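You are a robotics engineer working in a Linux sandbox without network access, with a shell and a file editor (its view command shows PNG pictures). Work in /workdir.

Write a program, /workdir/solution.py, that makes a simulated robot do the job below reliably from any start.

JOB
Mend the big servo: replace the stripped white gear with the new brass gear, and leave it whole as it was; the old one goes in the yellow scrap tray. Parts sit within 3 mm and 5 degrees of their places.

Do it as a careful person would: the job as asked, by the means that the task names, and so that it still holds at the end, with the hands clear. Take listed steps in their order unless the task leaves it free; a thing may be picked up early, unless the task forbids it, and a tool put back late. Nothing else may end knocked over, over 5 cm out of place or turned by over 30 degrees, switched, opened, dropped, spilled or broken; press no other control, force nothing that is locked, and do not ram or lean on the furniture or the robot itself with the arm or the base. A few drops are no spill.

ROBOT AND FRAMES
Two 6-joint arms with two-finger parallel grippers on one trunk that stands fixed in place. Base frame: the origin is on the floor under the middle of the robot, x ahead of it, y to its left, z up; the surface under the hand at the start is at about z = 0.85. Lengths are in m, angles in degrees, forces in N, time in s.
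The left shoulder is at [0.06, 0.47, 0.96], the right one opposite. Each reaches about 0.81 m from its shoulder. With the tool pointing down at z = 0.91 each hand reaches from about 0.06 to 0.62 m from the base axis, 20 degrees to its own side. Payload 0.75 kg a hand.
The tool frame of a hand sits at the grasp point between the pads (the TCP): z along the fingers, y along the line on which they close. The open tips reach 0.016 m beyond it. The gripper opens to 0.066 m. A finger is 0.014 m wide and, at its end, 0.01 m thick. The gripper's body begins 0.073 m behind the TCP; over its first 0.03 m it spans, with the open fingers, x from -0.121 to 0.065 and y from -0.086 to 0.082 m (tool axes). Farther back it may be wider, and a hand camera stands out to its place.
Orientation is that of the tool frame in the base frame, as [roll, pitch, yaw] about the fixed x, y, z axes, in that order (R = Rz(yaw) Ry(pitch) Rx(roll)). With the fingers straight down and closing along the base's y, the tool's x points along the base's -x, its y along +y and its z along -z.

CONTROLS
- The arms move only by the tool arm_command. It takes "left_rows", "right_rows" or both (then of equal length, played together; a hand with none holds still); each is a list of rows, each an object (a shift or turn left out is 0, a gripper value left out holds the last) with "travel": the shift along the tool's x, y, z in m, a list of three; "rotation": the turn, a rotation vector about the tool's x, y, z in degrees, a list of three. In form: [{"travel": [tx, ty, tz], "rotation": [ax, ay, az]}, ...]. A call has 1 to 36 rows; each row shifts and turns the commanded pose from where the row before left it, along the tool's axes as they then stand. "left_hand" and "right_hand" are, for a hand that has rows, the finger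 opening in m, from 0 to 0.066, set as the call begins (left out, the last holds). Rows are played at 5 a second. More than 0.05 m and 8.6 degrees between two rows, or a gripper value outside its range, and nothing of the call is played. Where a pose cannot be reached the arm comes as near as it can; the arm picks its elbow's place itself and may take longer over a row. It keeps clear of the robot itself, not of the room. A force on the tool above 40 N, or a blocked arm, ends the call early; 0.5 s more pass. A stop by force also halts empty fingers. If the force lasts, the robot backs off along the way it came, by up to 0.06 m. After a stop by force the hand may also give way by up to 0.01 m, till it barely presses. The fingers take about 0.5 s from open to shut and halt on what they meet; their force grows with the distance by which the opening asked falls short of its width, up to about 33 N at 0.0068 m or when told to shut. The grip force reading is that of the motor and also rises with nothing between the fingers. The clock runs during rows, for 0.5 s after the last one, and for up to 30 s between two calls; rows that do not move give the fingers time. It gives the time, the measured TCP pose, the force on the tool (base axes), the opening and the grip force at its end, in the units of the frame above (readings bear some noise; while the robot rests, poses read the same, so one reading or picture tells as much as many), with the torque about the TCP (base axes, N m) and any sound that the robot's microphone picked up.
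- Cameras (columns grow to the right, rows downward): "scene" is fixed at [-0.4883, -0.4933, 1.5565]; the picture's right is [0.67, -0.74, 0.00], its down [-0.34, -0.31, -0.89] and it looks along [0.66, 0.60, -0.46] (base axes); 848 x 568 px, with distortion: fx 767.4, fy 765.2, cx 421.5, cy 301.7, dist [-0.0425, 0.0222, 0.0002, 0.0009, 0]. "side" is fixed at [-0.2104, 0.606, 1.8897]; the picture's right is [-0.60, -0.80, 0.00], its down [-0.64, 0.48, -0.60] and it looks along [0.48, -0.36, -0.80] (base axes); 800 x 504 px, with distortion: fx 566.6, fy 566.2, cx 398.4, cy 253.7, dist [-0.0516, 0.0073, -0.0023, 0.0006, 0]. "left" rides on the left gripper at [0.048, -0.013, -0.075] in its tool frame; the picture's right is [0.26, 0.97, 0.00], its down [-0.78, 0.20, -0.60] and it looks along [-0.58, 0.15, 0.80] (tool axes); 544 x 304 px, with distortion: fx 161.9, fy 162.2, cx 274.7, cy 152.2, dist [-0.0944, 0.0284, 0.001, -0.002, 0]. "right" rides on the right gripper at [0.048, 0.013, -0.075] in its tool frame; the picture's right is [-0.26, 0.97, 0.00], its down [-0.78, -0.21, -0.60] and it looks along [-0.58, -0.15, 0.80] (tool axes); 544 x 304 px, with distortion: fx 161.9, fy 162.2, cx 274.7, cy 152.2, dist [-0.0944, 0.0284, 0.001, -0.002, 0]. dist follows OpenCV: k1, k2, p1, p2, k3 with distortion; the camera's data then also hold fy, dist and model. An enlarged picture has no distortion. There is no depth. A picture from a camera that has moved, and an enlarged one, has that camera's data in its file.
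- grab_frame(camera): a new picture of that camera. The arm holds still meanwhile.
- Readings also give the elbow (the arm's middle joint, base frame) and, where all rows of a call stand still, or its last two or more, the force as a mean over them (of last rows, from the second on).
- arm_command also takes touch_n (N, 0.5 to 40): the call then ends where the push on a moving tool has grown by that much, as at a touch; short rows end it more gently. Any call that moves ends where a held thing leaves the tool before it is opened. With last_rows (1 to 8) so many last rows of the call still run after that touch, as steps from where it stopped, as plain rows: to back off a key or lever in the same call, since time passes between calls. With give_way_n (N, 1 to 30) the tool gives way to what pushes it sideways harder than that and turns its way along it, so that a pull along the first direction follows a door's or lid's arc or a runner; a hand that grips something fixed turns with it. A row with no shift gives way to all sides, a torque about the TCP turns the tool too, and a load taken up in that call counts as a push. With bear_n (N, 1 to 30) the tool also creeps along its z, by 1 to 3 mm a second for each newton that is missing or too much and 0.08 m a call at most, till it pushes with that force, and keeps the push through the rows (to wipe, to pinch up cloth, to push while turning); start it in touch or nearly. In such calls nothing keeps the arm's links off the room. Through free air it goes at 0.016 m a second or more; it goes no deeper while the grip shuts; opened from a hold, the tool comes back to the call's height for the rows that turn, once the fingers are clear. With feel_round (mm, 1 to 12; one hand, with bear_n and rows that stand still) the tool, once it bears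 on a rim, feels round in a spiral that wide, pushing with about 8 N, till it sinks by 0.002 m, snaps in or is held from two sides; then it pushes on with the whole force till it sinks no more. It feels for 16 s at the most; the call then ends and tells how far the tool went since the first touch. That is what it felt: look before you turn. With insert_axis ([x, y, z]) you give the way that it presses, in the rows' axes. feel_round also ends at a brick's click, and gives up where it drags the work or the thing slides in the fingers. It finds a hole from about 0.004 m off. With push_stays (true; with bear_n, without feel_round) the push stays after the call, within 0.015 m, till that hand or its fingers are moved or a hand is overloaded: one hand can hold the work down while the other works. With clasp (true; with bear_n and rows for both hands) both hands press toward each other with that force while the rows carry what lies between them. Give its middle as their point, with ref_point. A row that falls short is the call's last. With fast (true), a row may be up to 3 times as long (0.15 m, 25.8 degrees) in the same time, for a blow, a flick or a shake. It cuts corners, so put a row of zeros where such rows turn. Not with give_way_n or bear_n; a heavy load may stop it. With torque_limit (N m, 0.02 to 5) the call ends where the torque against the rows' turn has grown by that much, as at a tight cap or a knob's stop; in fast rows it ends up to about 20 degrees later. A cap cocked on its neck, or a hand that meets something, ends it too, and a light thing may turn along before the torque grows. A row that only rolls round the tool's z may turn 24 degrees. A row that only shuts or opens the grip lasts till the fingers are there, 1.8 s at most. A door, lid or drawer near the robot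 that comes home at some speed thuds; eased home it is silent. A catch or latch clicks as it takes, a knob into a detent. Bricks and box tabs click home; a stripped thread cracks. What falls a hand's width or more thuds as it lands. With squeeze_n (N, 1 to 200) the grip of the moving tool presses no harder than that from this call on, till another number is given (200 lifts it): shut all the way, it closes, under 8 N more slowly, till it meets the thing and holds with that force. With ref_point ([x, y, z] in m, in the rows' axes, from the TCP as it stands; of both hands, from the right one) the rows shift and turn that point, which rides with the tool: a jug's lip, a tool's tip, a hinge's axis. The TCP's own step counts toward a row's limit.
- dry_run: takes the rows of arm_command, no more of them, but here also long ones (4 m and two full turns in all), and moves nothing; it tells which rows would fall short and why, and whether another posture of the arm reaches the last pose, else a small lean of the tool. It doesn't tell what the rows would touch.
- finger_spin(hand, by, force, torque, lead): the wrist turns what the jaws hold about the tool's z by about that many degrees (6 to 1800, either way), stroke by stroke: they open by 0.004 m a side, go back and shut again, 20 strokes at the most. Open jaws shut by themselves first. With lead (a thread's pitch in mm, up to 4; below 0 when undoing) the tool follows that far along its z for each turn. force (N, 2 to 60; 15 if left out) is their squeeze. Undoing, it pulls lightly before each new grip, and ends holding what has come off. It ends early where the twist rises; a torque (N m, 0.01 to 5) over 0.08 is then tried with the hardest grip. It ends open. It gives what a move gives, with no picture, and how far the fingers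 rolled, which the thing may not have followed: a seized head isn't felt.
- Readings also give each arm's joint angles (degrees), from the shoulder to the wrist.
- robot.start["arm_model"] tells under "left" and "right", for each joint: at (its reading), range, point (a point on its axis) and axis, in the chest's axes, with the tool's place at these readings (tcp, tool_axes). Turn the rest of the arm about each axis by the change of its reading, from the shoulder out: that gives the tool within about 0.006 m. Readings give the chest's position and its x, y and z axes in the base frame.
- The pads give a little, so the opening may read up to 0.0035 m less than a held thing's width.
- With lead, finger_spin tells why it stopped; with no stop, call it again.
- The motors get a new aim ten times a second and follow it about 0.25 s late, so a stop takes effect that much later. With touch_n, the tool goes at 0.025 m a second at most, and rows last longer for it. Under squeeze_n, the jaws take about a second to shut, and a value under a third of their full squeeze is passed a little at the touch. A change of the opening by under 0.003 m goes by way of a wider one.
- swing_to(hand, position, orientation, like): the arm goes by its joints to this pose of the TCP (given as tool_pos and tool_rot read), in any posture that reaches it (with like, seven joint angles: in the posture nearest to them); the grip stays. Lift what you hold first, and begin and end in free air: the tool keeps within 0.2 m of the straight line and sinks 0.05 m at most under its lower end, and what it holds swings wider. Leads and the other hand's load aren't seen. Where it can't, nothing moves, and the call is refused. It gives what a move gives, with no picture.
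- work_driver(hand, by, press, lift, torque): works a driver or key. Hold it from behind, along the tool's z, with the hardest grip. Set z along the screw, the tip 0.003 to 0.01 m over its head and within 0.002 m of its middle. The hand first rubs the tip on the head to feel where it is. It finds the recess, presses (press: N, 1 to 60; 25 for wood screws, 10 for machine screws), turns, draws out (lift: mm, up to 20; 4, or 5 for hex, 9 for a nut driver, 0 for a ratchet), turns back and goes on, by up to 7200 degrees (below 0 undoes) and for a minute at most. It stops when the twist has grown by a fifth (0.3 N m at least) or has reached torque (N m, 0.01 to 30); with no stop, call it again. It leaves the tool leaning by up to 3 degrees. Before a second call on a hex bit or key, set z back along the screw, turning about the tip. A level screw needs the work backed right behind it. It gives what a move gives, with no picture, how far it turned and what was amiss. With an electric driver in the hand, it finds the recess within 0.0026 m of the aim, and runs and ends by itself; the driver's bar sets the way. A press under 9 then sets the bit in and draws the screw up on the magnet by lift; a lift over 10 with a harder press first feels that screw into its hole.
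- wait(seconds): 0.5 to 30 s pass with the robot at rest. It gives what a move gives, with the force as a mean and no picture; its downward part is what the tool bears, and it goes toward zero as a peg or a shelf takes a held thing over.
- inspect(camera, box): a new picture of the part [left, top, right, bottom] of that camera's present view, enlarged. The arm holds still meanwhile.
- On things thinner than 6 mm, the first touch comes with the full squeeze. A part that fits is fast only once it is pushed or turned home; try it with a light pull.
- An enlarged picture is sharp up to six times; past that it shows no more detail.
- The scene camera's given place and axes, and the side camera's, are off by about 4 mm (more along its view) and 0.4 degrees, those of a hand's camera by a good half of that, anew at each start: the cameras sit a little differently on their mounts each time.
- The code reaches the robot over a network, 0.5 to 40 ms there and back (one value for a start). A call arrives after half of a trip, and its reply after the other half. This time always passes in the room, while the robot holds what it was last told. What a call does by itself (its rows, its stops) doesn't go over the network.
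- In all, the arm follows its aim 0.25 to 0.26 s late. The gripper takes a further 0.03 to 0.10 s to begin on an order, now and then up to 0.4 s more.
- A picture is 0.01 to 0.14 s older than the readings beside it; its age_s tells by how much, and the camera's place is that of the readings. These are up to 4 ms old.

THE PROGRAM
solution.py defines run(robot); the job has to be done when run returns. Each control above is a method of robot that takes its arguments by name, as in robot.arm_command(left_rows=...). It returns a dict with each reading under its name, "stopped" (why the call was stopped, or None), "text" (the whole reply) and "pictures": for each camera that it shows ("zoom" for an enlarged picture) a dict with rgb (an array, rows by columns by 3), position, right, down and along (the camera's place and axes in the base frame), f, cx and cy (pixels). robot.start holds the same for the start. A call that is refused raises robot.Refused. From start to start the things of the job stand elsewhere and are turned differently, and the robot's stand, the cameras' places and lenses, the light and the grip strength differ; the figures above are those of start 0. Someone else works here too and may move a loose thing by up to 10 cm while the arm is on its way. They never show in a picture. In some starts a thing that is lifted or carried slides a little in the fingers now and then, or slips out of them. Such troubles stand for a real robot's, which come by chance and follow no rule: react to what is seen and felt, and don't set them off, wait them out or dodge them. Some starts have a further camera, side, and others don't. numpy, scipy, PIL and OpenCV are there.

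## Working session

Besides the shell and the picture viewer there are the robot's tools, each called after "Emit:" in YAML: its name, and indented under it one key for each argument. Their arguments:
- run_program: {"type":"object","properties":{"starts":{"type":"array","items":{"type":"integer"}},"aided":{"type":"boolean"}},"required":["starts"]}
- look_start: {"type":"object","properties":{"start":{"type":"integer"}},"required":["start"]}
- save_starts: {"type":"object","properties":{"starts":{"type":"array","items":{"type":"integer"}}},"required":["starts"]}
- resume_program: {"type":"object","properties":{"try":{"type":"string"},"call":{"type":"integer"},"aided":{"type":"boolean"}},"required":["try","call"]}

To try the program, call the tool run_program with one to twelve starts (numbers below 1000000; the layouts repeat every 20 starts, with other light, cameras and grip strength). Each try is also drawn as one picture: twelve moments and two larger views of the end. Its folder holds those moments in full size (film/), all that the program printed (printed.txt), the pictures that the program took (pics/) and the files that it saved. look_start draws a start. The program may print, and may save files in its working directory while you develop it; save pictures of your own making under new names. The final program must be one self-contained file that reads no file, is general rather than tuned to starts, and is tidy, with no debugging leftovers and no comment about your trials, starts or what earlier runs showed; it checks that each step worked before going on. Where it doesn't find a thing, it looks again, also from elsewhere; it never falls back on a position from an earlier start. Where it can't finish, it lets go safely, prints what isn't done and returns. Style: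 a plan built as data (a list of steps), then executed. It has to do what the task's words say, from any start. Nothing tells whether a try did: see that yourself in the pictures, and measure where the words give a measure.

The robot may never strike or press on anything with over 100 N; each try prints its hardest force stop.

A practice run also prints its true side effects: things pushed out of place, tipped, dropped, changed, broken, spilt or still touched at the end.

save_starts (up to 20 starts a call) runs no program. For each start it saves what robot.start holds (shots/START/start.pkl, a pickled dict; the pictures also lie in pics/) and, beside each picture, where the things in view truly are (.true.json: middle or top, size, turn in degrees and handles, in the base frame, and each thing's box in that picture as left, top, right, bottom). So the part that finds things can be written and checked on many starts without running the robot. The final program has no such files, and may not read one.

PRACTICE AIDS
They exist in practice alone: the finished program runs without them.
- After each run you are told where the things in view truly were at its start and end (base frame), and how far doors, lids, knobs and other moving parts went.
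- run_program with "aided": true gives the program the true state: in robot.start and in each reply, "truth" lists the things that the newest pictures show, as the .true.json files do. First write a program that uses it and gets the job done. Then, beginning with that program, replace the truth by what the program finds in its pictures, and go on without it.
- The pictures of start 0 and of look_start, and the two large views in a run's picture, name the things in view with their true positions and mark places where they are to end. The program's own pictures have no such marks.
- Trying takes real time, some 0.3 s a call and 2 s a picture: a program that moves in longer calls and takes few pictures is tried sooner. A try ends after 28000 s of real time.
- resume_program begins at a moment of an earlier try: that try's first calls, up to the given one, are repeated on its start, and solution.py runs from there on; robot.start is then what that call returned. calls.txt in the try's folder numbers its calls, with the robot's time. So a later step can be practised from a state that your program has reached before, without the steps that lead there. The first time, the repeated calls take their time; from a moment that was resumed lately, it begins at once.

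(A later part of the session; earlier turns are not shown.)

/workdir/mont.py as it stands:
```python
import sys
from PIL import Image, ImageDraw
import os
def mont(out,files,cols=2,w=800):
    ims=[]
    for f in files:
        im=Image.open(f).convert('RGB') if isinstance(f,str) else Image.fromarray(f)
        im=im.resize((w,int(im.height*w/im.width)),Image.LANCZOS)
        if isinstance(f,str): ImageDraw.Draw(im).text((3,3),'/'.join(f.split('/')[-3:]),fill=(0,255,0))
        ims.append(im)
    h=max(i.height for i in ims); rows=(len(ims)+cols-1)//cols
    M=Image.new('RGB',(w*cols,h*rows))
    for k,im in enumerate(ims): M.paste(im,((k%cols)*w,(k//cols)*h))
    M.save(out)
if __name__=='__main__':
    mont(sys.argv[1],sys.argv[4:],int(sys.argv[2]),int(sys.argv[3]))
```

```bash
cd /workdir && wc -l src/*.py *.py && cat src/a_geom.py src/b_model.py src/b_parts.py
```

```text
   74 src/a_geom.py
   72 src/b_model.py
   25 src/b_parts.py
  232 src/c_vision.py
  129 src/d_arm.py
   75 src/e_hand.py
  176 src/g_job.py
   18 an.py
   48 dev0.py
   11 devtools.py
   20 kin.py
   16 mont.py
   15 plot.py
  817 solution.py
   23 t.py
   72 vis.py
 1823 total
import cv2
import numpy as np
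from scipy.ndimage import gaussian_filter1d, map_coordinates
from scipy.spatial import ConvexHull
from scipy.spatial.transform import Rotation

MM = 0.001
UP = np.array([0.0, 0.0, 1.0])


# ---------------------------------------------------------------- poses

def pose(position=(0, 0, 0), rotation=None):
    T = np.eye(4)
    T[:3, 3] = position
    if rotation is not None:
        T[:3, :3] = rotation
    return T


def turn(axis, degrees):
    return Rotation.from_euler(axis, degrees, degrees=True).as_matrix()


def from_rotvec(v):
    return Rotation.from_rotvec(v).as_matrix()


def to_rotvec(R):
    return Rotation.from_matrix(R).as_rotvec()


def apply(T, points):
    return np.asarray(points) @ T[:3, :3].T + T[:3, 3]


def inverse(T):
    return pose(-T[:3, :3].T @ T[:3, 3], T[:3, :3].T)


def shifted(T, by):
    return pose(T[:3, 3] + by, T[:3, :3])


def yaw_of(T):
    return np.degrees(np.arctan2(T[1, 0] - T[0, 1], T[0, 0] + T[1, 1]))


def tilt_of(T):
    return np.degrees(np.arccos(np.clip(T[2, 2], -1, 1)))


def wrapped(angle, period=360.0):
    return (angle + period / 2) % period - period / 2


def length(v):
    return float(np.linalg.norm(v))


def between(A, B, share):
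    return pose(A[:3, 3] + share * (B[:3, 3] - A[:3, 3]),
                from_rotvec(share * to_rotvec(B[:3, :3] @ A[:3, :3].T)) @ A[:3, :3])


def apart(A, B):
    """Distance in m and in degrees."""
    return length(B[:3, 3] - A[:3, 3]), np.degrees(length(to_rotvec(B[:3, :3] @ A[:3, :3].T)))


def millimetres(*values):
    return np.array(values, float) * MM


# ---------------------------------------------------------------- the things, measured in mm

class Shape:
    """Convex pieces of one tone. With no tone it only hides others; a flat marking hides nothing."""

    def __init__(self, name, pieces, tone=None, weight=1.0, seen_where=None):
        self.name, self.pieces, self.tone, self.weight, self.seen_where = name, pieces, tone, weight, seen_where
        corners = np.concatenate(pieces)
        self.solid = np.ptp(corners[:, 2]) > 0
        if self.solid:
            self.faces = np.unique(ConvexHull(corners).equations.round(7), axis=0)

    def placed(self, T):
        return [apply(T, piece) for piece in self.pieces]

    def moved(self, T):
        seen_where = self.seen_where and (lambda points: self.seen_where(apply(inverse(T), points)))
        return Shape(self.name, self.placed(T), self.tone, self.weight, seen_where)

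    def hides(self, T, eye, points):
        """Which of the points lie clearly behind this shape, when it stands at T."""
        if not self.solid:
            return np.zeros(len(points), bool)
        eye, points = apply(inverse(T), eye), apply(inverse(T), points)
        distance = np.linalg.norm(points - eye, axis=1)
        rate = (points - eye) @ self.faces[:, :3].T / distance[:, None]
        crossing = -(self.faces[:, :3] @ eye + self.faces[:, 3]) / np.where(abs(rate) > 1e-9, rate, 1e-9)
        enters = np.where(rate < -1e-9, crossing, 0).max(1)
        leaves = np.where(rate >= -1e-9, crossing, np.inf).min(1)
        return (enters < leaves) & (enters < distance - 3 * MM)


def prism(outline, *levels):
    return np.array([[x, y, z] for z in levels for x, y in outline], float) * MM


def box(half_x, y0, y1, *levels):
    return prism([(-half_x, y0), (half_x, y0), (half_x, y1), (-half_x, y1)], *levels)


def disc(x, y, radius, *levels, corners=24):
    angles = np.arange(corners) * 2 * np.pi / corners
    return prism(np.stack([x + radius * np.cos(angles), y + radius * np.sin(angles)], 1), *levels)


def toothed(count, root, tip, root_half, tip_half, *levels):
    tooth = np.array([(root - 0.2, -root_half), (tip, -tip_half), (tip, tip_half), (root - 0.2, root_half)])
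    return [disc(0, 0, root, *levels, corners=2 * count)] + [
        prism(tooth @ turn('z', 360 * k / count)[:2, :2].T, *levels) for k in range(count)]


def standing(shapes, T):
    return [(shape, T) for shape in shapes]


def finger(side, opening):
    """In the grip frame: the tool's axes, set midway between the edges of the two fingertips."""
    corners = [(-5.15, 0, 0), (5.15, 0, 0), (5.15, 0.5, 0),
               (-19.8, 4, -41), (12.8, 4, -41), (12.8, 20, -41), (-19.8, 20, -41)]
    return (np.array(corners) * MM + [0, opening / 2, 0]) * [1, side, 1]


def fingers(opening):
    return [Shape('finger', [finger(side, opening)], 'dark', seen_where=lambda p: p[:, 2] > -28 * MM)
            for side in (1, -1)]


def finger_roots(opening):
    root = prism([(-24, 4), (15, 4), (15, 46), (-24, 46)], -38, -62) + [0, opening / 2, 0]
    return [Shape('finger', [root * [1, side, 1]]) for side in (1, -1)]


# The servo's frame has its origin amid the top of the blue case, with the output shaft toward -y.
# A loose part's frame has its origin amid its underside.

BENCH = -50 * MM
SHAFT = (0, -19)

MOUNT = ([Shape('block', [box(14.85, 38 * end, 50 * end, -20.2, -44)], 'pale') for end in (1, -1)]
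         + [Shape('screw', [disc(32.3 * side, 52.1 * end, 3.4, -43.8)], 'grey') for side in (1, -1) for end in (1, -1)]
         + [Shape('case', [box(19, -38, 38, -0.1, -44)])])
WORKS = ([Shape('top', [box(18.7, -37.7, 37.7, 0)], 'blue', seen_where=lambda p: abs(p[:, 1]) < 37 * MM),
          Shape('pinion', [disc(0, 18.5, 4.3, 8.5, 15.5)], 'brass', 0.5),
          Shape('output gear', [disc(*SHAFT, 15, 0.5, 7.5)]),
          Shape('pin', [disc(0, 1, 1.5, 0, 18)])]
         + [Shape('dowel', [disc(14.2 * side, 33.2 * end, 1.8, 0, 3.8)], 'light') for side in (1, -1) for end in (1, -1)])
OUTPUT_SHAFT = [Shape('shaft', [disc(*SHAFT, 4, 7.5, 34)])]

COVER = [Shape('cover', [box(19, -38, 38, 0, 24)], 'dark')]
HORN = ([Shape('horn', [np.concatenate([disc(0, 0, 15.95, 8, 15, corners=48), disc(0, 0, 14.9, 16.1, corners=48)])], 'red'),
         Shape('hub', [disc(0, 0, 8, 0, 8)])]
        + [Shape('hole', [disc(12 * np.sin(a), 12 * np.cos(a), 0.9, 16.1, corners=12)], 'dark') for a in np.arange(6) * np.pi / 3])
BRASS = [Shape('wheel', toothed(30, 11.8, 13.3, 0.85, 0.35, 8, 16), 'brass'),
         Shape('bore', [disc(0, 0, 1.85, 16)], 'dark'), Shape('small wheel', [disc(0, 0, 5.5, 0, 8)])]
WHITE = [Shape('wheel', [disc(0, 0, 12.9, 8, 16, corners=36)], 'white'), Shape('small wheel', [disc(0, 0, 5.5, 0, 8)])]
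```

```bash
cd /workdir && cat src/c_vision.py src/d_arm.py
```

```text
# ---------------------------------------------------------------- pictures

def tone_map(rgb, tone):
    """A picture in which things of that tone are brighter than what lies round them."""
    r, g, b = rgb[..., 0], rgb[..., 1], rgb[..., 2]
    if tone == 'dark':
        return -(r + g + b) / 3
    if tone == 'light':
        return (r + g) / 2
    if tone == 'blue':
        return b - r
    if tone == 'red':
        return r - g
    if tone == 'white':
        return 2 * np.minimum(r, b) - r
    if tone == 'grey':
        return 100 * (b + 15) / (r + 25)
    if tone == 'pale':
        return b - 0.6 * r
    return 0.8 * g - 1.2 * b


class View:
    """One picture without distortion, and where its camera stood."""

    def __init__(self, picture, place=None):
        self.f, self.centre = picture['f'], np.array([picture['cx'], picture['cy']])
        rgb = picture['rgb']
        if 'dist' in picture:
            given = np.array([[self.f, 0, self.centre[0]], [0, picture['fy'], self.centre[1]], [0, 0, 1]])
            square = np.array([[self.f, 0, self.centre[0]], [0, self.f, self.centre[1]], [0, 0, 1]])
            rgb = cv2.undistort(np.ascontiguousarray(rgb), given, np.array(picture['dist'], float), None, square)
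        self.rgb = rgb.astype(np.float32)
        self.size = np.array(rgb.shape[1::-1])
        self.place = camera_place(picture) if place is None else place
        self.tones = {}

    def tone(self, name):
        if name not in self.tones:
            self.tones[name] = tone_map(self.rgb, name)
        return self.tones[name]

    def project(self, points):
        local = apply(inverse(self.place), points)
        return self.centre + self.f * local[..., :2] / np.maximum(local[..., 2:], 0.004)

    def depth(self, point):
        return float((point - self.place[:3, 3]) @ self.place[:3, 2])

    def shows(self, pixels, margin=0):
        return np.all((pixels >= margin) & (pixels <= self.size - 1 - margin), axis=-1)

    def on_level(self, pixels, z):
        """Where the rays through these pixels meet the level z."""
        flat = (np.asarray(pixels, float) - self.centre) / self.f
        rays = np.concatenate([flat, np.ones_like(flat[..., :1])], -1) @ self.place[:3, :3].T
        return self.place[:3, 3] + rays * (z - self.place[2, 3]) / np.minimum(rays[..., 2:], -1e-3)

    def mask(self, pieces, grow=0):
        """The pixels that these convex pieces (corners in the room) cover."""
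        canvas = np.zeros(self.size[::-1], np.uint8)
        for piece in pieces:
            hull = cv2.convexHull(np.clip(self.project(piece), -4000, 4000).astype(np.float32))
            cv2.fillConvexPoly(canvas, np.round(hull * 16).astype(np.int32), 1, shift=4)
        if grow:
            canvas = cv2.dilate(canvas, cv2.getStructuringElement(cv2.MORPH_ELLIPSE, (2 * grow + 1,) * 2))
        return canvas.astype(bool)

    def pick(self, image, pixels):
        index = np.clip(np.round(pixels).astype(int), 0, self.size - 1)
        return image[index[..., 1], index[..., 0]]


def camera_place(picture):
    axes = np.array([picture['right'], picture['down'], picture['along']]).T
    return pose(picture['position'], Rotation.from_matrix(axes).as_matrix())


# ---------------------------------------------------------------- fitting a model's outline to pictures

class Outline:
    """The points of one shape's silhouette that a view can show; others are (shape, pose) pairs round it."""

    def __init__(self, view, shape, T, others, spacing):
        ends = []
        for piece in shape.pieces:
            pixels = view.project(apply(T, piece)).astype(np.float32)
            hull = cv2.convexHull(pixels, clockwise=False, returnPoints=False)[:, 0]
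            ends.append(np.stack([piece[hull], piece[np.roll(hull, -1)]], 1))
        ends = np.concatenate(ends)
        pixels = view.project(apply(T, ends))
        along = pixels[:, 1] - pixels[:, 0]
        spans = np.linalg.norm(along, axis=1) + 1e-9
        total = np.concatenate([[0], np.cumsum(spans)])
        marks = np.arange(spacing / 2, total[-1], min(spacing, total[-1] / 12))
        edge = np.searchsorted(total, marks) - 1
        share = ((marks - total[edge]) / spans[edge])[:, None]
        points = ends[edge, 0] + share * (ends[edge, 1] - ends[edge, 0])
        normals = np.stack([along[edge, 1], -along[edge, 0]], 1) / spans[edge, None]
        pixels = view.project(apply(T, points))
        keep = view.shows(pixels, 4)
        alike = [piece for other, place in others if other.tone == shape.tone and other.solid and shape.solid
                 for piece in other.placed(place)]
        if alike or len(shape.pieces) > 1:
            keep &= ~view.pick(view.mask(alike + shape.placed(T)), pixels + 2.5 * normals)
        across = normals @ view.place[:3, :2].T * 1.2 * MM
        probes = apply(T, points) + np.array([across, -across])
        for other, place in others:
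            keep &= ~other.hides(place, view.place[:3, 3], probes.reshape(-1, 3)).reshape(2, -1).any(0)
        if shape.seen_where is not None:
            keep &= shape.seen_where(points)
        self.view, self.shape = view, shape
        self.points, self.normals, self.pixels = points[keep], normals[keep], pixels[keep]

    def slopes(self, offsets, blur):
        """How steeply the shape's tone falls outward, at these offsets along each normal."""
        sideways = self.normals[:, ::-1] * [1, -1]
        grid = (self.pixels[:, None, None] + offsets[None, :, None, None] * self.normals[:, None, None]
                + np.array([-1.0, 0.0, 1.0])[None, None, :, None] * sideways[:, None, None])
        values = map_coordinates(self.view.tone(self.shape.tone), [grid[..., 1], grid[..., 0]],
                                 order=1, mode='nearest').mean(-1)
        step = offsets[1] - offsets[0]
        return -gaussian_filter1d(values, blur / step, axis=1, order=1, mode='nearest') / step

    def search(self, reach):
        """Finds the edge near each point; sets its pixel and how far it is trusted."""
        offsets = np.arange(-reach - 3, reach + 3.01, 0.5)
        slopes = self.slopes(offsets, 0.8 + reach / 15)
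        peaks = np.zeros_like(slopes)
        middle = slopes[:, 1:-1]
        peaks[:, 1:-1] = middle * ((middle >= slopes[:, :-2]) & (middle > slopes[:, 2:]))
        nearness = np.exp(-0.5 * (offsets / reach) ** 2) * (abs(offsets) <= reach)
        best = np.clip(np.argmax(peaks * nearness, axis=1), 1, len(offsets) - 2)
        rows = np.arange(len(best))
        before, top, after = slopes[rows, best - 1], slopes[rows, best], slopes[rows, best + 1]
        fraction = np.clip(0.5 * (before - after) / np.minimum(before - 2 * top + after, -1e-6), -0.5, 0.5)
        self.found = self.pixels + (offsets[best] + 0.5 * fraction)[:, None] * self.normals
        strength = (peaks * (nearness > 0))[rows, best]
        self.trust = np.clip((strength - 0.8) / 2.5, 0, 1)


def outlines(views, shapes, T, others, spacing=3.0):
    """The visible silhouettes of a model at pose T."""
    lines = [Outline(view, shape, T, [(s, T) for s in shapes if s is not shape] + list(others), spacing)
             for view in views for shape in shapes if shape.tone]
    return [line for line in lines if len(line.points)]


def slide(view, shapes, T, others, reach):
    """Moves T across the view, by up to reach pixels, to where its outline meets the most edges."""
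    steps = np.arange(-reach, reach + 1, max(1.0, reach / 25))
    shifts = np.stack(np.meshgrid(steps, steps), -1).reshape(-1, 2)
    votes = np.zeros(len(shifts))
    free = ~view.mask([piece for shape, place in others if shape.name == 'finger' for piece in shape.placed(place)], 3)
    for outline in outlines([view], shapes, T, [], spacing=5.0):
        smooth = cv2.GaussianBlur(view.tone(outline.shape.tone), (0, 0), 1.0 + reach / 25)
        slope = np.stack(np.gradient(smooth)[::-1], -1) * free[..., None]
        slope /= np.linalg.norm(slope, axis=-1, keepdims=True) + 2.0
        pixels = outline.pixels[:, None] + shifts[None]
        fall = -np.einsum('psk,pk->ps', view.pick(slope, pixels), outline.normals) * view.shows(pixels)
        votes += outline.shape.weight * (np.maximum(fall, 0) ** 2).sum(0)
    best = shifts[np.argmax(votes * (1 - 0.1 * (shifts ** 2).sum(1) / reach ** 2))]
    return shifted(T, view.place[:3, :2] @ best * view.depth(T[:3, 3]) / view.f)


class Fit:
    """A model's pose, and the share of its visible outline that lies on edges of the pictures."""

    def __init__(self, T, support=0.0, count=0, error=9.0, shares=None):
        self.T, self.support, self.count, self.error, self.shares = T, support, count, error, shares or {}

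    def good(self, support=0.6, count=25):
        return self.support >= support and self.count >= count


def fit(views, shapes, T, others=(), reaches=(8, 5, 3, 2), shift_sd=0.01, turn_sd=(5, 5, 5), prior=None):
    """Refines T so that the model's outline lies on the pictures' edges; it is held loosely to the prior."""
    prior = T if prior is None else prior
    stiffness = 1 / np.concatenate([np.broadcast_to(shift_sd, 3), np.radians(turn_sd)]) ** 2
    for reach in reaches:
        lines = outlines(views, shapes, T, others)
        if not lines:
            return Fit(T)
        for line in lines:
            line.search(reach)
        trust = np.concatenate([line.trust * line.shape.weight for line in lines])
        for step in range(5):
            gaps, rows = [], []
            for line in lines:
                points, view = apply(T, line.points), line.view
                pixels = view.project(points)
                gaps.append(np.sum((line.found - pixels) * line.normals, 1))
                pull = np.concatenate([view.f * line.normals,
                                       -np.sum((pixels - view.centre) * line.normals, 1)[:, None]], 1)
                pull = pull @ view.place[:3, :3].T / ((points - view.place[:3, 3]) @ view.place[:3, 2])[:, None]
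                rows.append(np.concatenate([pull, np.cross(points - T[:3, 3], pull)], 1))
            gap, J = np.concatenate(gaps), np.concatenate(rows)
            weight = trust / (1 + (gap / (reach * (0.5 if step < 2 else 0.25))) ** 2) ** 2
            drift = np.concatenate([T[:3, 3] - prior[:3, 3], to_rotvec(T[:3, :3] @ prior[:3, :3].T)])
            change = np.linalg.solve(J.T @ (J * weight[:, None]) + np.diag(stiffness),
                                     J.T @ (weight * gap) - stiffness * drift)
            T = pose(T[:3, 3] + change[:3], from_rotvec(change[3:]) @ T[:3, :3])
    hits = [(abs(g) < 1.2) & (line.trust > 0.2) for g, line in zip(gaps, lines)]
    shares = {}
    for line, hit in zip(lines, hits):
        shares.setdefault(line.shape.name, []).extend(hit)
    weights = np.concatenate([np.full(len(hit), line.shape.weight) for line, hit in zip(lines, hits)])
    hit = np.concatenate(hits)
    error = float(np.sqrt(np.mean(gap[hit] ** 2))) if hit.any() else 9.0
    return Fit(T, float(np.average(hit, weights=weights)), int(hit.sum()), error,
               {name: float(np.mean(values)) for name, values in shares.items()})


def corners_of(shapes, T):
    return np.concatenate([piece for shape in shapes for piece in shape.placed(T)])


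def locate(view, shapes, T, others, within, turn_sd=(5, 5, 5), enough=0.9):
    """Fits a model that may stand up to within from T, from several first guesses if need be."""
    reach = max(int(within * view.f / view.depth(T[:3, 3])), 4)
    leans = [np.zeros(3), *(np.eye(3) * turn_sd * 0.7), *(np.eye(3) * turn_sd * -0.7)]
    best = Fit(T)
    for lean in leans:
        guess = slide(view, shapes, pose(T[:3, 3], from_rotvec(np.radians(lean)) @ T[:3, :3]), others, reach)
        found = fit([view], shapes, guess, others, (10, 7, 5, 3, 2), within, turn_sd, prior=T)
        if found.support * found.count > best.support * best.count:
            best = found
        if best.good(enough):
            break
    return best


# ---------------------------------------------------------------- moving an arm

class Linkage:
    """The six joints of one arm."""

    JOINTS = [0, 1, 3, 4, 5, 6]

    def __init__(self, model, chest):
        self.zero = np.radians(np.array(model['at'])[self.JOINTS])
        self.limits = np.radians(np.array(model['range'])[self.JOINTS])
        self.points = apply(chest, np.array(model['point'])[self.JOINTS])
        axes = np.array(model['axis'])[self.JOINTS] @ chest[:3, :3].T
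        self.axes = axes / np.linalg.norm(axes, axis=1, keepdims=True)
        self.tool = chest @ pose(model['tcp'], Rotation.from_matrix(np.array(model['tool_axes']).T).as_matrix())

    def forward(self, angles):
        """The tool's pose, and how it changes with each joint."""
        T, axes, points = np.eye(4), [], []
        turns = from_rotvec(self.axes * (angles - self.zero)[:, None])
        for axis, point, R in zip(self.axes, self.points, turns):
            axes.append(T[:3, :3] @ axis)
            points.append(apply(T, point))
            T = T @ pose(point - R @ point, R)
        T = T @ self.tool
        return T, np.vstack([np.cross(axes, T[:3, 3] - np.array(points)).T, np.array(axes).T])

    def solve(self, T, angles):
        """The joint angles, near the given ones, that bring the tool to T or closest to it."""
        for _ in range(30):
            now, J = self.forward(angles)
            error = np.concatenate([T[:3, 3] - now[:3, 3], to_rotvec(T[:3, :3] @ now[:3, :3].T)])
            if abs(error).max() < 1e-6:
                break
            step = np.linalg.solve(J.T @ J + 1e-5 * np.eye(6), J.T @ error)
            angles = angles + step * min(1.0, 0.3 / (abs(step).max() + 1e-12))
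            angles = np.clip(angles, self.limits[:, 0], self.limits[:, 1])
        return angles


class Arm:
    """Moves one arm to poses as its motors read them.

    A joint only turns once its aim leads it by some slack, so that is added in the direction of travel.
    The sag that is left is learnt from where each move ends.
    """

    SLACK = np.radians([0.1, 0.7, 0.4, 0.12, 0.25, 0.15])
    NOTICED = np.radians([0.04, 0.1, 0.15, 0.1, 0.15, 0.2])

    def __init__(self, robot, side):
        self.robot, self.side, self.heard = robot, side, []
        start = robot.start
        self.linkage = Linkage(start['arm_model'][side], pose(start['chest position'], np.array(start['chest axes']).T))
        self.note(start)
        self.aim = self.tool
        self.sag, self.ways = np.zeros(6), np.zeros(6)

    def note(self, reply):
        self.reply = reply
        self.heard += [line for line in reply['text'].split('\n') if line.startswith('heard')]
        rotation = Rotation.from_euler('xyz', reply[self.side + '_tool_rot'], degrees=True).as_matrix()
        self.tool = pose(reply[self.side + '_tool_pos'], rotation)
        self.opening = reply[self.side + '_gripper_width']
        read = np.radians(np.array(reply[self.side + '_joint angles'])[Linkage.JOINTS])
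        self.angles = self.linkage.solve(self.tool, read)
        return reply

    def play(self, aims, **options):
        """Takes the aim through these poses; False if the robot stopped on the way."""
        rows = []
        for aim in aims:
            distance, angle = apart(self.aim, aim)
            count = int(max(distance / 0.045, angle / 8)) + 1
            for target in [between(self.aim, aim, (k + 1) / count) for k in range(count)]:
                step = inverse(self.aim) @ target
                rows.append({'travel': step[:3, 3].round(7).tolist(),
                             'rotation': np.degrees(to_rotvec(step[:3, :3])).round(5).tolist()})
                self.aim = target
        for first in range(0, len(rows), 36):
            reply = self.note(self.robot.arm_command(**{self.side + '_rows': rows[first:first + 36]}, **options))
            if reply['stopped']:
                self.aim = self.tool
                return False
        return True

    def follow(self, path, learn, **options):
        """Takes the joints through these angles."""
        aims = []
        for before, angles in zip([self.angles, *path], path):
            share = np.clip(abs(angles - before) * len(path) / self.NOTICED - 0.5, 0, 1)
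            self.ways += share * (np.sign(angles - before) - self.ways)
            aims.append(self.linkage.forward(angles + self.sag + self.SLACK * self.ways)[0])
        if not self.play(aims + aims[-1:], **options):
            return False
        self.sag += learn * np.clip(path[-1] - self.angles, -0.03, 0.03)
        return True

    def move(self, goal, step=0.02, learn=0.6, **options):
        """One straight move."""
        distance, angle = apart(self.tool, goal)
        count = int(max(distance / step, angle / 6)) + 1
        path = [self.angles]
        for k in range(count):
            path.append(self.linkage.solve(between(self.tool, goal, (k + 1) / count), path[-1]))
        return self.follow(path[1:], learn, **options)

    def posture(self, goal):
        """The joint angles for a pose, with the elbow up and the wrist untwisted; None if out of reach."""
        out = goal[:2, 3] - self.linkage.points[0, :2]
        bearing = np.degrees(np.arctan2(out[1], out[0]))
        roll = wrapped(np.degrees(np.arctan2(-goal[0, 1], goal[1, 1])) - bearing)
        angles = self.linkage.solve(goal, np.radians([-bearing, 25, 70, 0, 85, np.clip(roll, -170, 170)]))
        return angles if apart(self.linkage.forward(angles)[0], goal)[0] < 1 * MM else None

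    def swing(self, goal, **options):
        """A long move by the joints, which never sinks below the line between its ends."""
        end = self.posture(goal)
        if end is None:
            return False
        count = int(max(apart(self.tool, goal)[0] / 0.025, np.degrees(abs(end - self.angles).max()) / 7)) + 1
        path = []
        for share in np.arange(1, count + 1) / count:
            angles = self.angles + share * (end - self.angles)
            T = self.linkage.forward(angles)[0]
            lack = between(self.tool, goal, share)[2, 3] - T[2, 3]
            path.append(self.linkage.solve(shifted(T, UP * lack), angles) if lack > 0 else angles)
        return self.follow(path, 0.6, **options)
```

```bash
cd /workdir && cat src/e_hand.py src/g_job.py devtools.py t.py vis.py
```

```text
# ---------------------------------------------------------------- the working hand

TIPS = pose(millimetres(3, -1.3, 16))


def grip_rotation(heading, lean):
    """Fingers down, the camera's side toward the heading, and the wrist leaning that way (or back, below 0)."""
    return turn('z', heading) @ turn('y', lean) @ np.diag([1.0, -1.0, -1.0])


class Hand:
    """The left hand, moved by its grip frame. What its camera sees corrects what the motors read."""

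    def __init__(self, robot):
        self.robot, self.arm = robot, Arm(robot, 'left')
        self.lens = robot.start['pictures']['left']
        self.camera = inverse(self.arm.tool) @ camera_place(self.lens)
        self.tips, self.offset, self.twist = TIPS, np.zeros(3), np.eye(3)

    @property
    def pose(self):
        T = self.arm.tool @ self.tips
        return pose(T[:3, 3] + self.offset, self.twist @ T[:3, :3])

    @property
    def eye(self):
        return self.pose @ inverse(self.tips) @ self.camera

    def as_read(self, G):
        return pose(G[:3, 3] - self.offset, self.twist.T @ G[:3, :3]) @ inverse(self.tips)

    def correct(self, seen, true):
        """Takes up the error by which a fixed thing was seen off its place."""
        G, T = true @ inverse(seen) @ self.pose, self.arm.tool @ self.tips
        self.offset, self.twist = G[:3, 3] - T[:3, 3], G[:3, :3] @ T[:3, :3].T

    def shapes(self):
        return standing(fingers(self.arm.opening) + finger_roots(self.arm.opening), self.pose)

    def look(self, points=None, zoom=6.0):
        """A picture that holds these points, enlarged as far as they allow."""
        size = np.array(self.lens['rgb'].shape[1::-1], float)
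        low, high = np.zeros(2), size
        if points is not None:
            local = apply(inverse(self.eye), np.reshape(points, (-1, 3)))
            flat = np.clip(local[:, :2] / np.maximum(local[:, 2:], 0.01), -1.8, 1.8)
            square = np.minimum((flat ** 2).sum(1, keepdims=True), 3.0)
            k1, k2 = self.lens.get('dist', [0, 0])[:2]
            pixels = self.lens['f'] * flat * (1 + k1 * square + k2 * square ** 2) + [self.lens['cx'], self.lens['cy']]
            low, high = np.clip(pixels.min(0) - 6, 0, size), np.clip(pixels.max(0) + 6, 0, size)
            half = np.maximum(high - low, size / zoom) / 2
            middle = np.clip((low + high) / 2, half, size - half)
            low, high = middle - half, middle + half
        reply = self.robot.inspect(camera='left', box=[int(round(v)) for v in (*low, *high)])
        return View(reply['pictures']['zoom'], self.eye)

    def move(self, G, **options):
        return self.arm.move(self.as_read(G), **options)

    def reach(self, G, within=1.0 * MM, tries=4, **options):
        """Moves, and corrects until the hand is there; height may be off three times as far."""
        for _ in range(tries):
            self.move(G, **options)
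            miss = G[:3, 3] - self.pose[:3, 3]
            if length(miss[:2]) < within and abs(miss[2]) < 3 * within and apart(G, self.pose)[1] < 1:
                return True
        return False

    def swing(self, G, **options):
        return self.arm.swing(self.as_read(G), **options)

    def open_to(self, opening, rows=3):
        self.arm.play([self.arm.aim] * rows, left_hand=opening)


# ---------------------------------------------------------------- the job

class Trouble(Exception):
    """A step did not work out."""


class Part:
    """A loose part: its model, its seat on the servo and how it is gripped there."""

    def __init__(self, name, shapes, seat, entry, pinch, heading, lean, width):
        self.name, self.shapes, self.seat = name, shapes, pose(millimetres(*seat))
        self.entry, self.pinch, self.width = entry * MM, millimetres(*pinch), width * MM
        self.heading, self.lean = heading, lean
        self.where, self.pose, self.in_hand = 'servo', None, None


class Job:
    def __init__(self, robot):
        self.robot, self.hand = robot, Hand(robot)
        self.servo = None
        self.horn = Part('horn', HORN, (*SHAFT, 26.5), 8, (0, 0, 7), -90, -10, 31)
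        self.cover = Part('cover', COVER, (0, 0, 0), 12, (0, -12, 12), -90, -10, 37.5)
        self.white = Part('white gear', WHITE, (0, 1, 0), 19, (0, 0, 7), 90, 20, 25)
        self.brass = Part('brass gear', BRASS, (0, 1, 0), 19, (0, 0, 7), 90, 20, 26)
        self.brass.where = 'bench'
        self.parts = [self.horn, self.cover, self.white, self.brass]

    # ---- looking

    def calibrate(self):
        hand = self.hand
        shapes = fingers(hand.arm.opening)
        view = hand.look(corners_of(shapes, hand.pose), 2)
        found = locate(view, shapes, hand.pose, [], 8 * MM, (0.1, 0.1, 0.1), 0.8)
        dev('fingers', view, shapes, hand.pose, [], found)
        hand.tips = hand.tips @ inverse(hand.pose) @ found.T

    def servo_model(self):
        shapes = list(MOUNT)
        if self.cover.where != 'servo':
            shapes += WORKS
        if self.horn.where != 'servo':
            shapes += OUTPUT_SHAFT
        for part in self.parts:
            if part.where == 'servo' and (part in (self.horn, self.cover) or self.cover.where != 'servo'):
                shapes += [Shape(s.name, s.placed(part.seat)) if part in (self.white, self.brass) else s.moved(part.seat)
                           for s in part.shapes if s.name not in ('hole', 'bore')]
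        return shapes

    def held_shapes(self):
        return [pair for part in self.parts if part.where == 'hand'
                for pair in standing(part.shapes, self.hand.pose @ part.in_hand)]

    def see_servo(self, within=3 * MM, turn_sd=1.0):
        """Looks at the servo and corrects the hand's pose by it."""
        hand, shapes = self.hand, self.servo_model()
        end = np.sign(apply(inverse(self.servo), hand.eye[:3, 3])[1] + 10 * MM)
        view = hand.look(apply(self.servo, np.concatenate([box(36, 0, 56 * end, -44), box(19, -30 * end, 0, 0, 30)])), 3)
        others = hand.shapes() + self.held_shapes()
        found = locate(view, shapes, self.servo, others, within, np.full(3, turn_sd), 0.8)
        dev('servo', view, shapes, self.servo, others, found)
        hand.correct(found.T, self.servo)
        return view

    def see_part(self, part, T, within=3 * MM, turn_sd=(3, 3, 5)):
        hand = self.hand
        corners = corners_of(part.shapes, T)
        view = hand.look(np.concatenate([corners + within, corners - within]))
        others = hand.shapes()
        if part is self.brass:
            tries = [locate(view, part.shapes, T @ pose(rotation=turn('z', a)), others, within, turn_sd, 0.0) for a in (0, 4, -4)]
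            found = max(tries, key=lambda f: f.support * f.count)
        else:
            found = locate(view, part.shapes, T, others, within, turn_sd, 0.7)
        dev(part.name, view, part.shapes, T, others, found)
        return found

    def see_held(self, part):
        found = self.see_part(part, self.hand.pose @ part.in_hand)
        part.in_hand = inverse(self.hand.pose) @ found.T

    def offset(self, part):
        """Where the held part stands against its seat."""
        return inverse(self.servo @ part.seat) @ self.hand.pose @ part.in_hand

    # ---- moving

    def rise(self, height):
        hand = self.hand
        lack = self.servo[2, 3] + height - hand.pose[2, 3]
        if lack > 2 * MM:
            hand.move(shifted(hand.pose, UP * lack))

    def take_off(self, part):
        hand = self.hand
        T = self.servo @ part.seat
        G = T @ pose(part.pinch, grip_rotation(part.heading, part.lean))
        opening = part.width + 16 * MM
        hand.swing(shifted(G, UP * 0.04), left_hand=opening)
        self.see_servo(8 * MM, 2.0)
        hand.reach(shifted(G, UP * 0.015), 1.5 * MM)
        self.see_servo()
        hand.reach(G, 0.6 * MM, 6)
        self.see_servo()
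        hand.reach(G, 0.6 * MM, 3) if apart(G, hand.pose)[0] > 1.5 * MM else None
        hand.open_to(0, 4)
        part.where, part.in_hand = 'hand', inverse(hand.pose) @ T
        say('gripped', part.name, hand.arm.opening, desc(inverse(G) @ hand.pose))
        self.see_servo(); self.see_held(part); say('  seated offset', desc(self.offset(part)))
        G = hand.pose
        for height in np.arange(3 * MM, part.entry + 8 * MM, 3 * MM):
            hand.move(shifted(G, UP * height), learn=0.4)
            say('  pull', desc(self.offset(part)), hand.arm.reply['left_wrist_force'], hand.arm.heard); hand.arm.heard.clear()
        self.see_servo(); self.see_held(part); say('  lifted offset', desc(self.offset(part)))
        self.rise(36 * MM + 12 * MM + part.pinch[2])

    def set_down(self, part, T):
        hand = self.hand
        G = T @ inverse(part.in_hand)
        hand.swing(pose([*G[:2, 3], hand.pose[2, 3]], G[:3, :3]))
        hand.reach(shifted(G, UP * 0.012), 2 * MM)
        hand.move(shifted(G, -UP * 0.003), step=0.005, learn=0)
        say('set down', desc(inverse(T) @ hand.pose @ part.in_hand))
        hand.open_to(part.width + 14 * MM)
        part.where, part.pose = 'bench', T
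        hand.move(shifted(hand.pose, UP * 0.02), step=0.007)
        self.rise(55 * MM)

    def pick_up(self, part, heading):
        hand = self.hand
        R = grip_rotation(heading, part.lean)
        grip = lambda: pose(apply(part.pose, part.pinch), R if part is not self.cover else part.pose[:3, :3] @ grip_rotation(part.heading, part.lean))
        hand.swing(pose([*grip()[:2, 3], self.servo[2, 3] + 55 * MM], R), left_hand=part.width + 18 * MM)
        for height, within in ((0.045, 12 * MM), (0.015, 5 * MM)):
            hand.reach(shifted(grip(), UP * height), 2 * MM)
            part.pose = self.see_part(part, part.pose, within, (2, 2, 10)).T
            say('  seen', part.name, desc(inverse(self.servo) @ part.pose))
        hand.reach(grip(), 0.7 * MM, 6)
        hand.open_to(0, 4)
        part.where, part.in_hand = 'hand', inverse(hand.pose) @ part.pose
        say('picked', part.name, hand.arm.opening, desc(part.in_hand))
        hand.move(shifted(hand.pose, UP * 0.02), step=0.007)
        self.see_held(part); say('  in hand', desc(part.in_hand))
        self.rise(36 * MM + 12 * MM + part.pinch[2])

    def put_on(self, part):
        hand = self.hand
        seat = self.servo @ part.seat
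        if part is self.brass:
            wanted = self.servo @ pose(rotation=grip_rotation(part.heading, part.lean)) @ part.in_hand
            part.seat = part.seat @ pose(rotation=turn('z', yaw_of(inverse(seat) @ wanted)))
            seat = self.servo @ part.seat
        at = lambda height: shifted(seat, UP * height) @ inverse(part.in_hand)
        hand.swing(pose([*at(0)[:2, 3], hand.pose[2, 3]], at(0)[:3, :3]))
        self.see_servo(8 * MM, 2.0); self.see_held(part)
        hand.reach(at(hand.pose[2, 3] - at(0)[2, 3]), 1.5 * MM)
        hand.reach(at(part.entry + 5 * MM), 0.7 * MM)
        self.see_servo(); self.see_held(part)
        hand.reach(at(part.entry + 3 * MM), 0.4 * MM, 6)
        height, stuck = part.entry + 3 * MM, 0
        for step in range(25):
            before = self.offset(part)[2, 3]
            hand.move(at(before - 2.5 * MM), learn=0.5)
            self.see_servo(); self.see_held(part)
            say('  down', desc(self.offset(part)), hand.arm.reply['left_wrist_force'], hand.arm.heard); hand.arm.heard.clear()
            stuck = stuck + 1 if self.offset(part)[2, 3] > before - 0.5 * MM else 0
            if stuck >= 5:
                break
        hand.open_to(part.width + 14 * MM)
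        part.where = 'servo'
        say('  let go', hand.arm.heard, desc(inverse(seat) @ hand.pose @ part.in_hand))
        hand.move(shifted(hand.pose, UP * 0.02), step=0.007)
        self.see_servo(); say('  stands', desc(inverse(seat) @ self.see_part(part, seat).T))
        self.rise(60 * MM)


import pickle as _pickle
np.set_printoptions(precision=2,suppress=True,linewidth=200,sign=' ',floatmode='fixed')
_n=[0]
def desc(T): return f"{T[:3,3]*1000} {np.degrees(to_rotvec(T[:3,:3]))}"
def say(*a): print(*a)
def dev(tag,view,shapes,T,others,found):
    _n[0]+=1
    pack=lambda s:(s.name,s.pieces,s.tone,s.weight)
    with open('fits.pkl','ab') as f:
        _pickle.dump(dict(n=_n[0],tag=tag,rgb=view.rgb.astype(np.uint8),f=view.f,centre=view.centre,place=view.place,shapes=[pack(s) for s in shapes],prior=T,others=[(pack(s),U) for s,U in others],T=found.T,support=found.support,count=found.count,shares=found.shares),f)
    print(f'    #{_n[0]} {tag} {found.support:.2f} n{found.count} e{found.error:.2f} d',desc(inverse(T)@found.T))
def run(robot):
    T={t['name']:t for t in robot.start['truth']}
    cov=np.array(T['black gear cover']['centre']); br=np.array(T['new brass gear']['centre']); tray=np.array(T['scrap tray']['top'])
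    j=Job(robot); h=j.hand; b=Arm(robot,'right')
    b.move(pose([0.3,-0.45,1.16],b.tool[:3,:3]))
    j.servo=pose(cov-[0,0,.012])
    h.move(pose([*h.pose[:2,3],1.13],h.pose[:3,:3]))
    h.swing(pose(cov+[0,-0.01,0.11],grip_rotation(-90,-20)))
    j.calibrate(); j.see_servo(.02,4.)
    j.take_off(j.horn); j.set_down(j.horn,j.servo@pose(millimetres(80,-50,-50)))
    j.take_off(j.cover); j.set_down(j.cover,j.servo@pose(millimetres(82,25,-50)))
    j.take_off(j.white)
    out=tray[:2]-[.06,.47]; head=np.degrees(np.arctan2(-out[1],-out[0]))
    for lean in range(20,60,5):
        R=grip_rotation(head,lean); q=h.arm.posture(h.as_read(pose(tray+[0,0,.09],R)))
        if q is not None and q[2]>.55: break
    h.swing(pose(tray+[0,0,.09],R)); h.reach(pose(tray+[0,0,.025],R),.002); h.move(pose(tray+[0,0,.009],R),step=.005,learn=0); h.open_to(.036); j.white.where='tray'
    h.move(pose(tray+[0,0,.1],R))
    j.brass.pose=pose(br-[0,0,.008]); out=br[:2]-[.06,.47]
    j.pick_up(j.brass,np.degrees(np.arctan2(-out[1],-out[0])))
    j.put_on(j.brass)
    j.pick_up(j.cover,-90); j.put_on(j.cover)
    j.pick_up(j.horn,-90); j.put_on(j.horn)
import pickle,glob,json,sys,os
for f in sorted(glob.glob('/workdir/src/*.py')): exec(open(f).read())
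from mont import mont
np.set_printoptions(precision=2,suppress=True,linewidth=200,sign=' ',floatmode='fixed')
def desc(T): return f"{T[:3,3]*1000} {np.degrees(to_rotvec(T[:3,:3]))}"
def truth(n):
    T={}
    for f in glob.glob(f'/workdir/shots/{n%20}/pics/*.true.json'): T.update({t['name']:t for t in json.load(open(f))['things']})
    return T
def fits(run):
    out=[]
    with open(sorted(glob.glob(f'/workdir/runs/{run}*/fits.pkl'))[-1],'rb') as f:
        while True:
            try: d=pickle.load(f)
            except EOFError: return {d['n']:d for d in out}
            d['view']=View(dict(rgb=d['rgb'],f=d['f'],cx=d['centre'][0],cy=d['centre'][1]),d['place']); out.append(d)
def unpack(d):
    known={s.name:s.seen_where for s in WORKS+fingers(.05)}
    return [Shape(*s,known.get(s[0])) for s in d['shapes']],[(Shape(*s),U) for s,U in d['others']]
def draw(view,shapes,T,others=(),k=2,im=None,label=''):
    if im is None: im=cv2.resize(view.rgb.astype(np.uint8),None,fx=k,fy=k,interpolation=cv2.INTER_CUBIC)
    P=lambda p:tuple(np.round(((p+.5)*k-.5)*16).astype(int))
    for s in shapes:
        if s.tone: continue
        h=cv2.convexHull(np.clip(view.project(np.concatenate(s.placed(T))),-3000,3000).astype(np.float32))[:,0]
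        if s.name!='case':
            for a,b in zip(h,np.roll(h,-1,0)): cv2.line(im,P(a),P(b),(255,0,255),1,cv2.LINE_AA,4)
    for o in outlines([view],shapes,T,others):
        o.search(2)
        for p,f,t in zip(o.pixels,o.found,o.trust):
            cv2.circle(im,P(p),20,(0,255,0) if t>.2 and length(p-f)<1.2 else (255,255,0),-1,cv2.LINE_AA,4)
    cv2.putText(im,label,(8,30),0,1,(0,255,255),2)
    return im
def show(run,ns,cols=3,w=600):
    F=fits(run); ims=[]
    for n in ns:
        d=F[n]; sh,ot=unpack(d); ims.append(draw(d['view'],sh,d['T'],ot,label=f"{n} {d['tag']} {d['support']:.2f}"))
    mont('/workdir/v/a.png',ims,cols,w)
def bundle(items,build,P,free,iters=(5,3,2,2),verbose=True):
    """items: dict(view,T,key,block); build(P,key)->shapes. joint fit of poses and dims"""
    for reach in iters:
        A=np.zeros((len(free),len(free)));b=np.zeros(len(free));tot=[];cache={}
        for it in items:
            if it['key'] not in cache: cache[it['key']]=build(P,it['key']),[build({**P,k:P[k]+.02},it['key']) for k in free]
            sh,alts=cache[it['key']]; bl=it.get('block',())
            it['fit']=F=fit([it['view']],sh,it['T'],bl,reaches=(reach,),turn_sd=it.get('turn_sd',(5,5,5)),shift_sd=it.get('shift_sd',.01),prior=it.get('prior')); it['T']=T=F.T; v=it['view']
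            Js=[];gs=[];ws=[]
            for o in outlines([v],sh,T,bl):
                o.search(reach); i=[s is o.shape for s in sh].index(True)
                V=np.concatenate(o.shape.pieces); px=v.project(apply(T,o.points))
                cols=[];segs=[];off=0
                for pc in o.shape.pieces:
                    h=cv2.convexHull(v.project(apply(T,pc)).astype(np.float32),returnPoints=False)[:,0]+off; off+=len(pc)
                    segs.append(np.stack([h,np.roll(h,-1)],1))
                segs=np.concatenate(segs); a=V[segs[:,0]];d=V[segs[:,1]]-a
                t=np.clip(np.einsum('psk,sk->ps',o.points[:,None]-a,d)/((d*d).sum(1)+1e-18),0,1)
                j=np.argmin(np.linalg.norm(o.points[:,None]-a-t[...,None]*d,axis=-1),1); t=t[np.arange(len(j)),j][:,None]
                for al in alts:
                    D=np.concatenate(al[i].pieces)-V; dp=D[segs[j,0]]*(1-t)+D[segs[j,1]]*t
                    cols.append(((v.project(apply(T,o.points+dp))-px)*o.normals).sum(1)/.02)
                for e in np.eye(6)*1e-5:
                    T2=pose(T[:3,3]+e[:3],from_rotvec(e[3:])@T[:3,:3]); cols.append(((v.project(apply(T2,o.points))-px)*o.normals).sum(1)/1e-5)
                g=((o.found-px)*o.normals).sum(1); Js.append(np.array(cols).T); gs.append(g); ws.append(o.trust*o.shape.weight/(1+(g/(reach*.4))**2)**2)
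            if not Js: continue
            J=np.concatenate(Js);g=np.concatenate(gs);w=np.concatenate(ws); n=len(free)
            H=J.T@(J*w[:,None]); r=J.T@(w*g); K=np.r_[[1/it.get('shift_sd',.03)**2]*3,1/np.radians(it.get('turn_sd',(5,5,5)))**2]; Hpp=H[n:,n:]+np.diag(K)
            if it.get('prior') is not None: U=it['prior']; r[n:]-=K*np.r_[T[:3,3]-U[:3,3],to_rotvec(T[:3,:3]@U[:3,:3].T)]
            A+=H[:n,:n]-H[:n,n:]@np.linalg.solve(Hpp,H[n:,:n]); b+=r[:n]-H[:n,n:]@np.linalg.solve(Hpp,r[n:]); tot.append((F.support,F.error))
        d=np.linalg.solve(A+np.eye(len(free))*.5,b)
        for k,x in zip(free,d): P[k]+=x
        if verbose: print(reach,np.mean(tot,0),{k:round(float(P[k]),2) for k in free})
    return P
```

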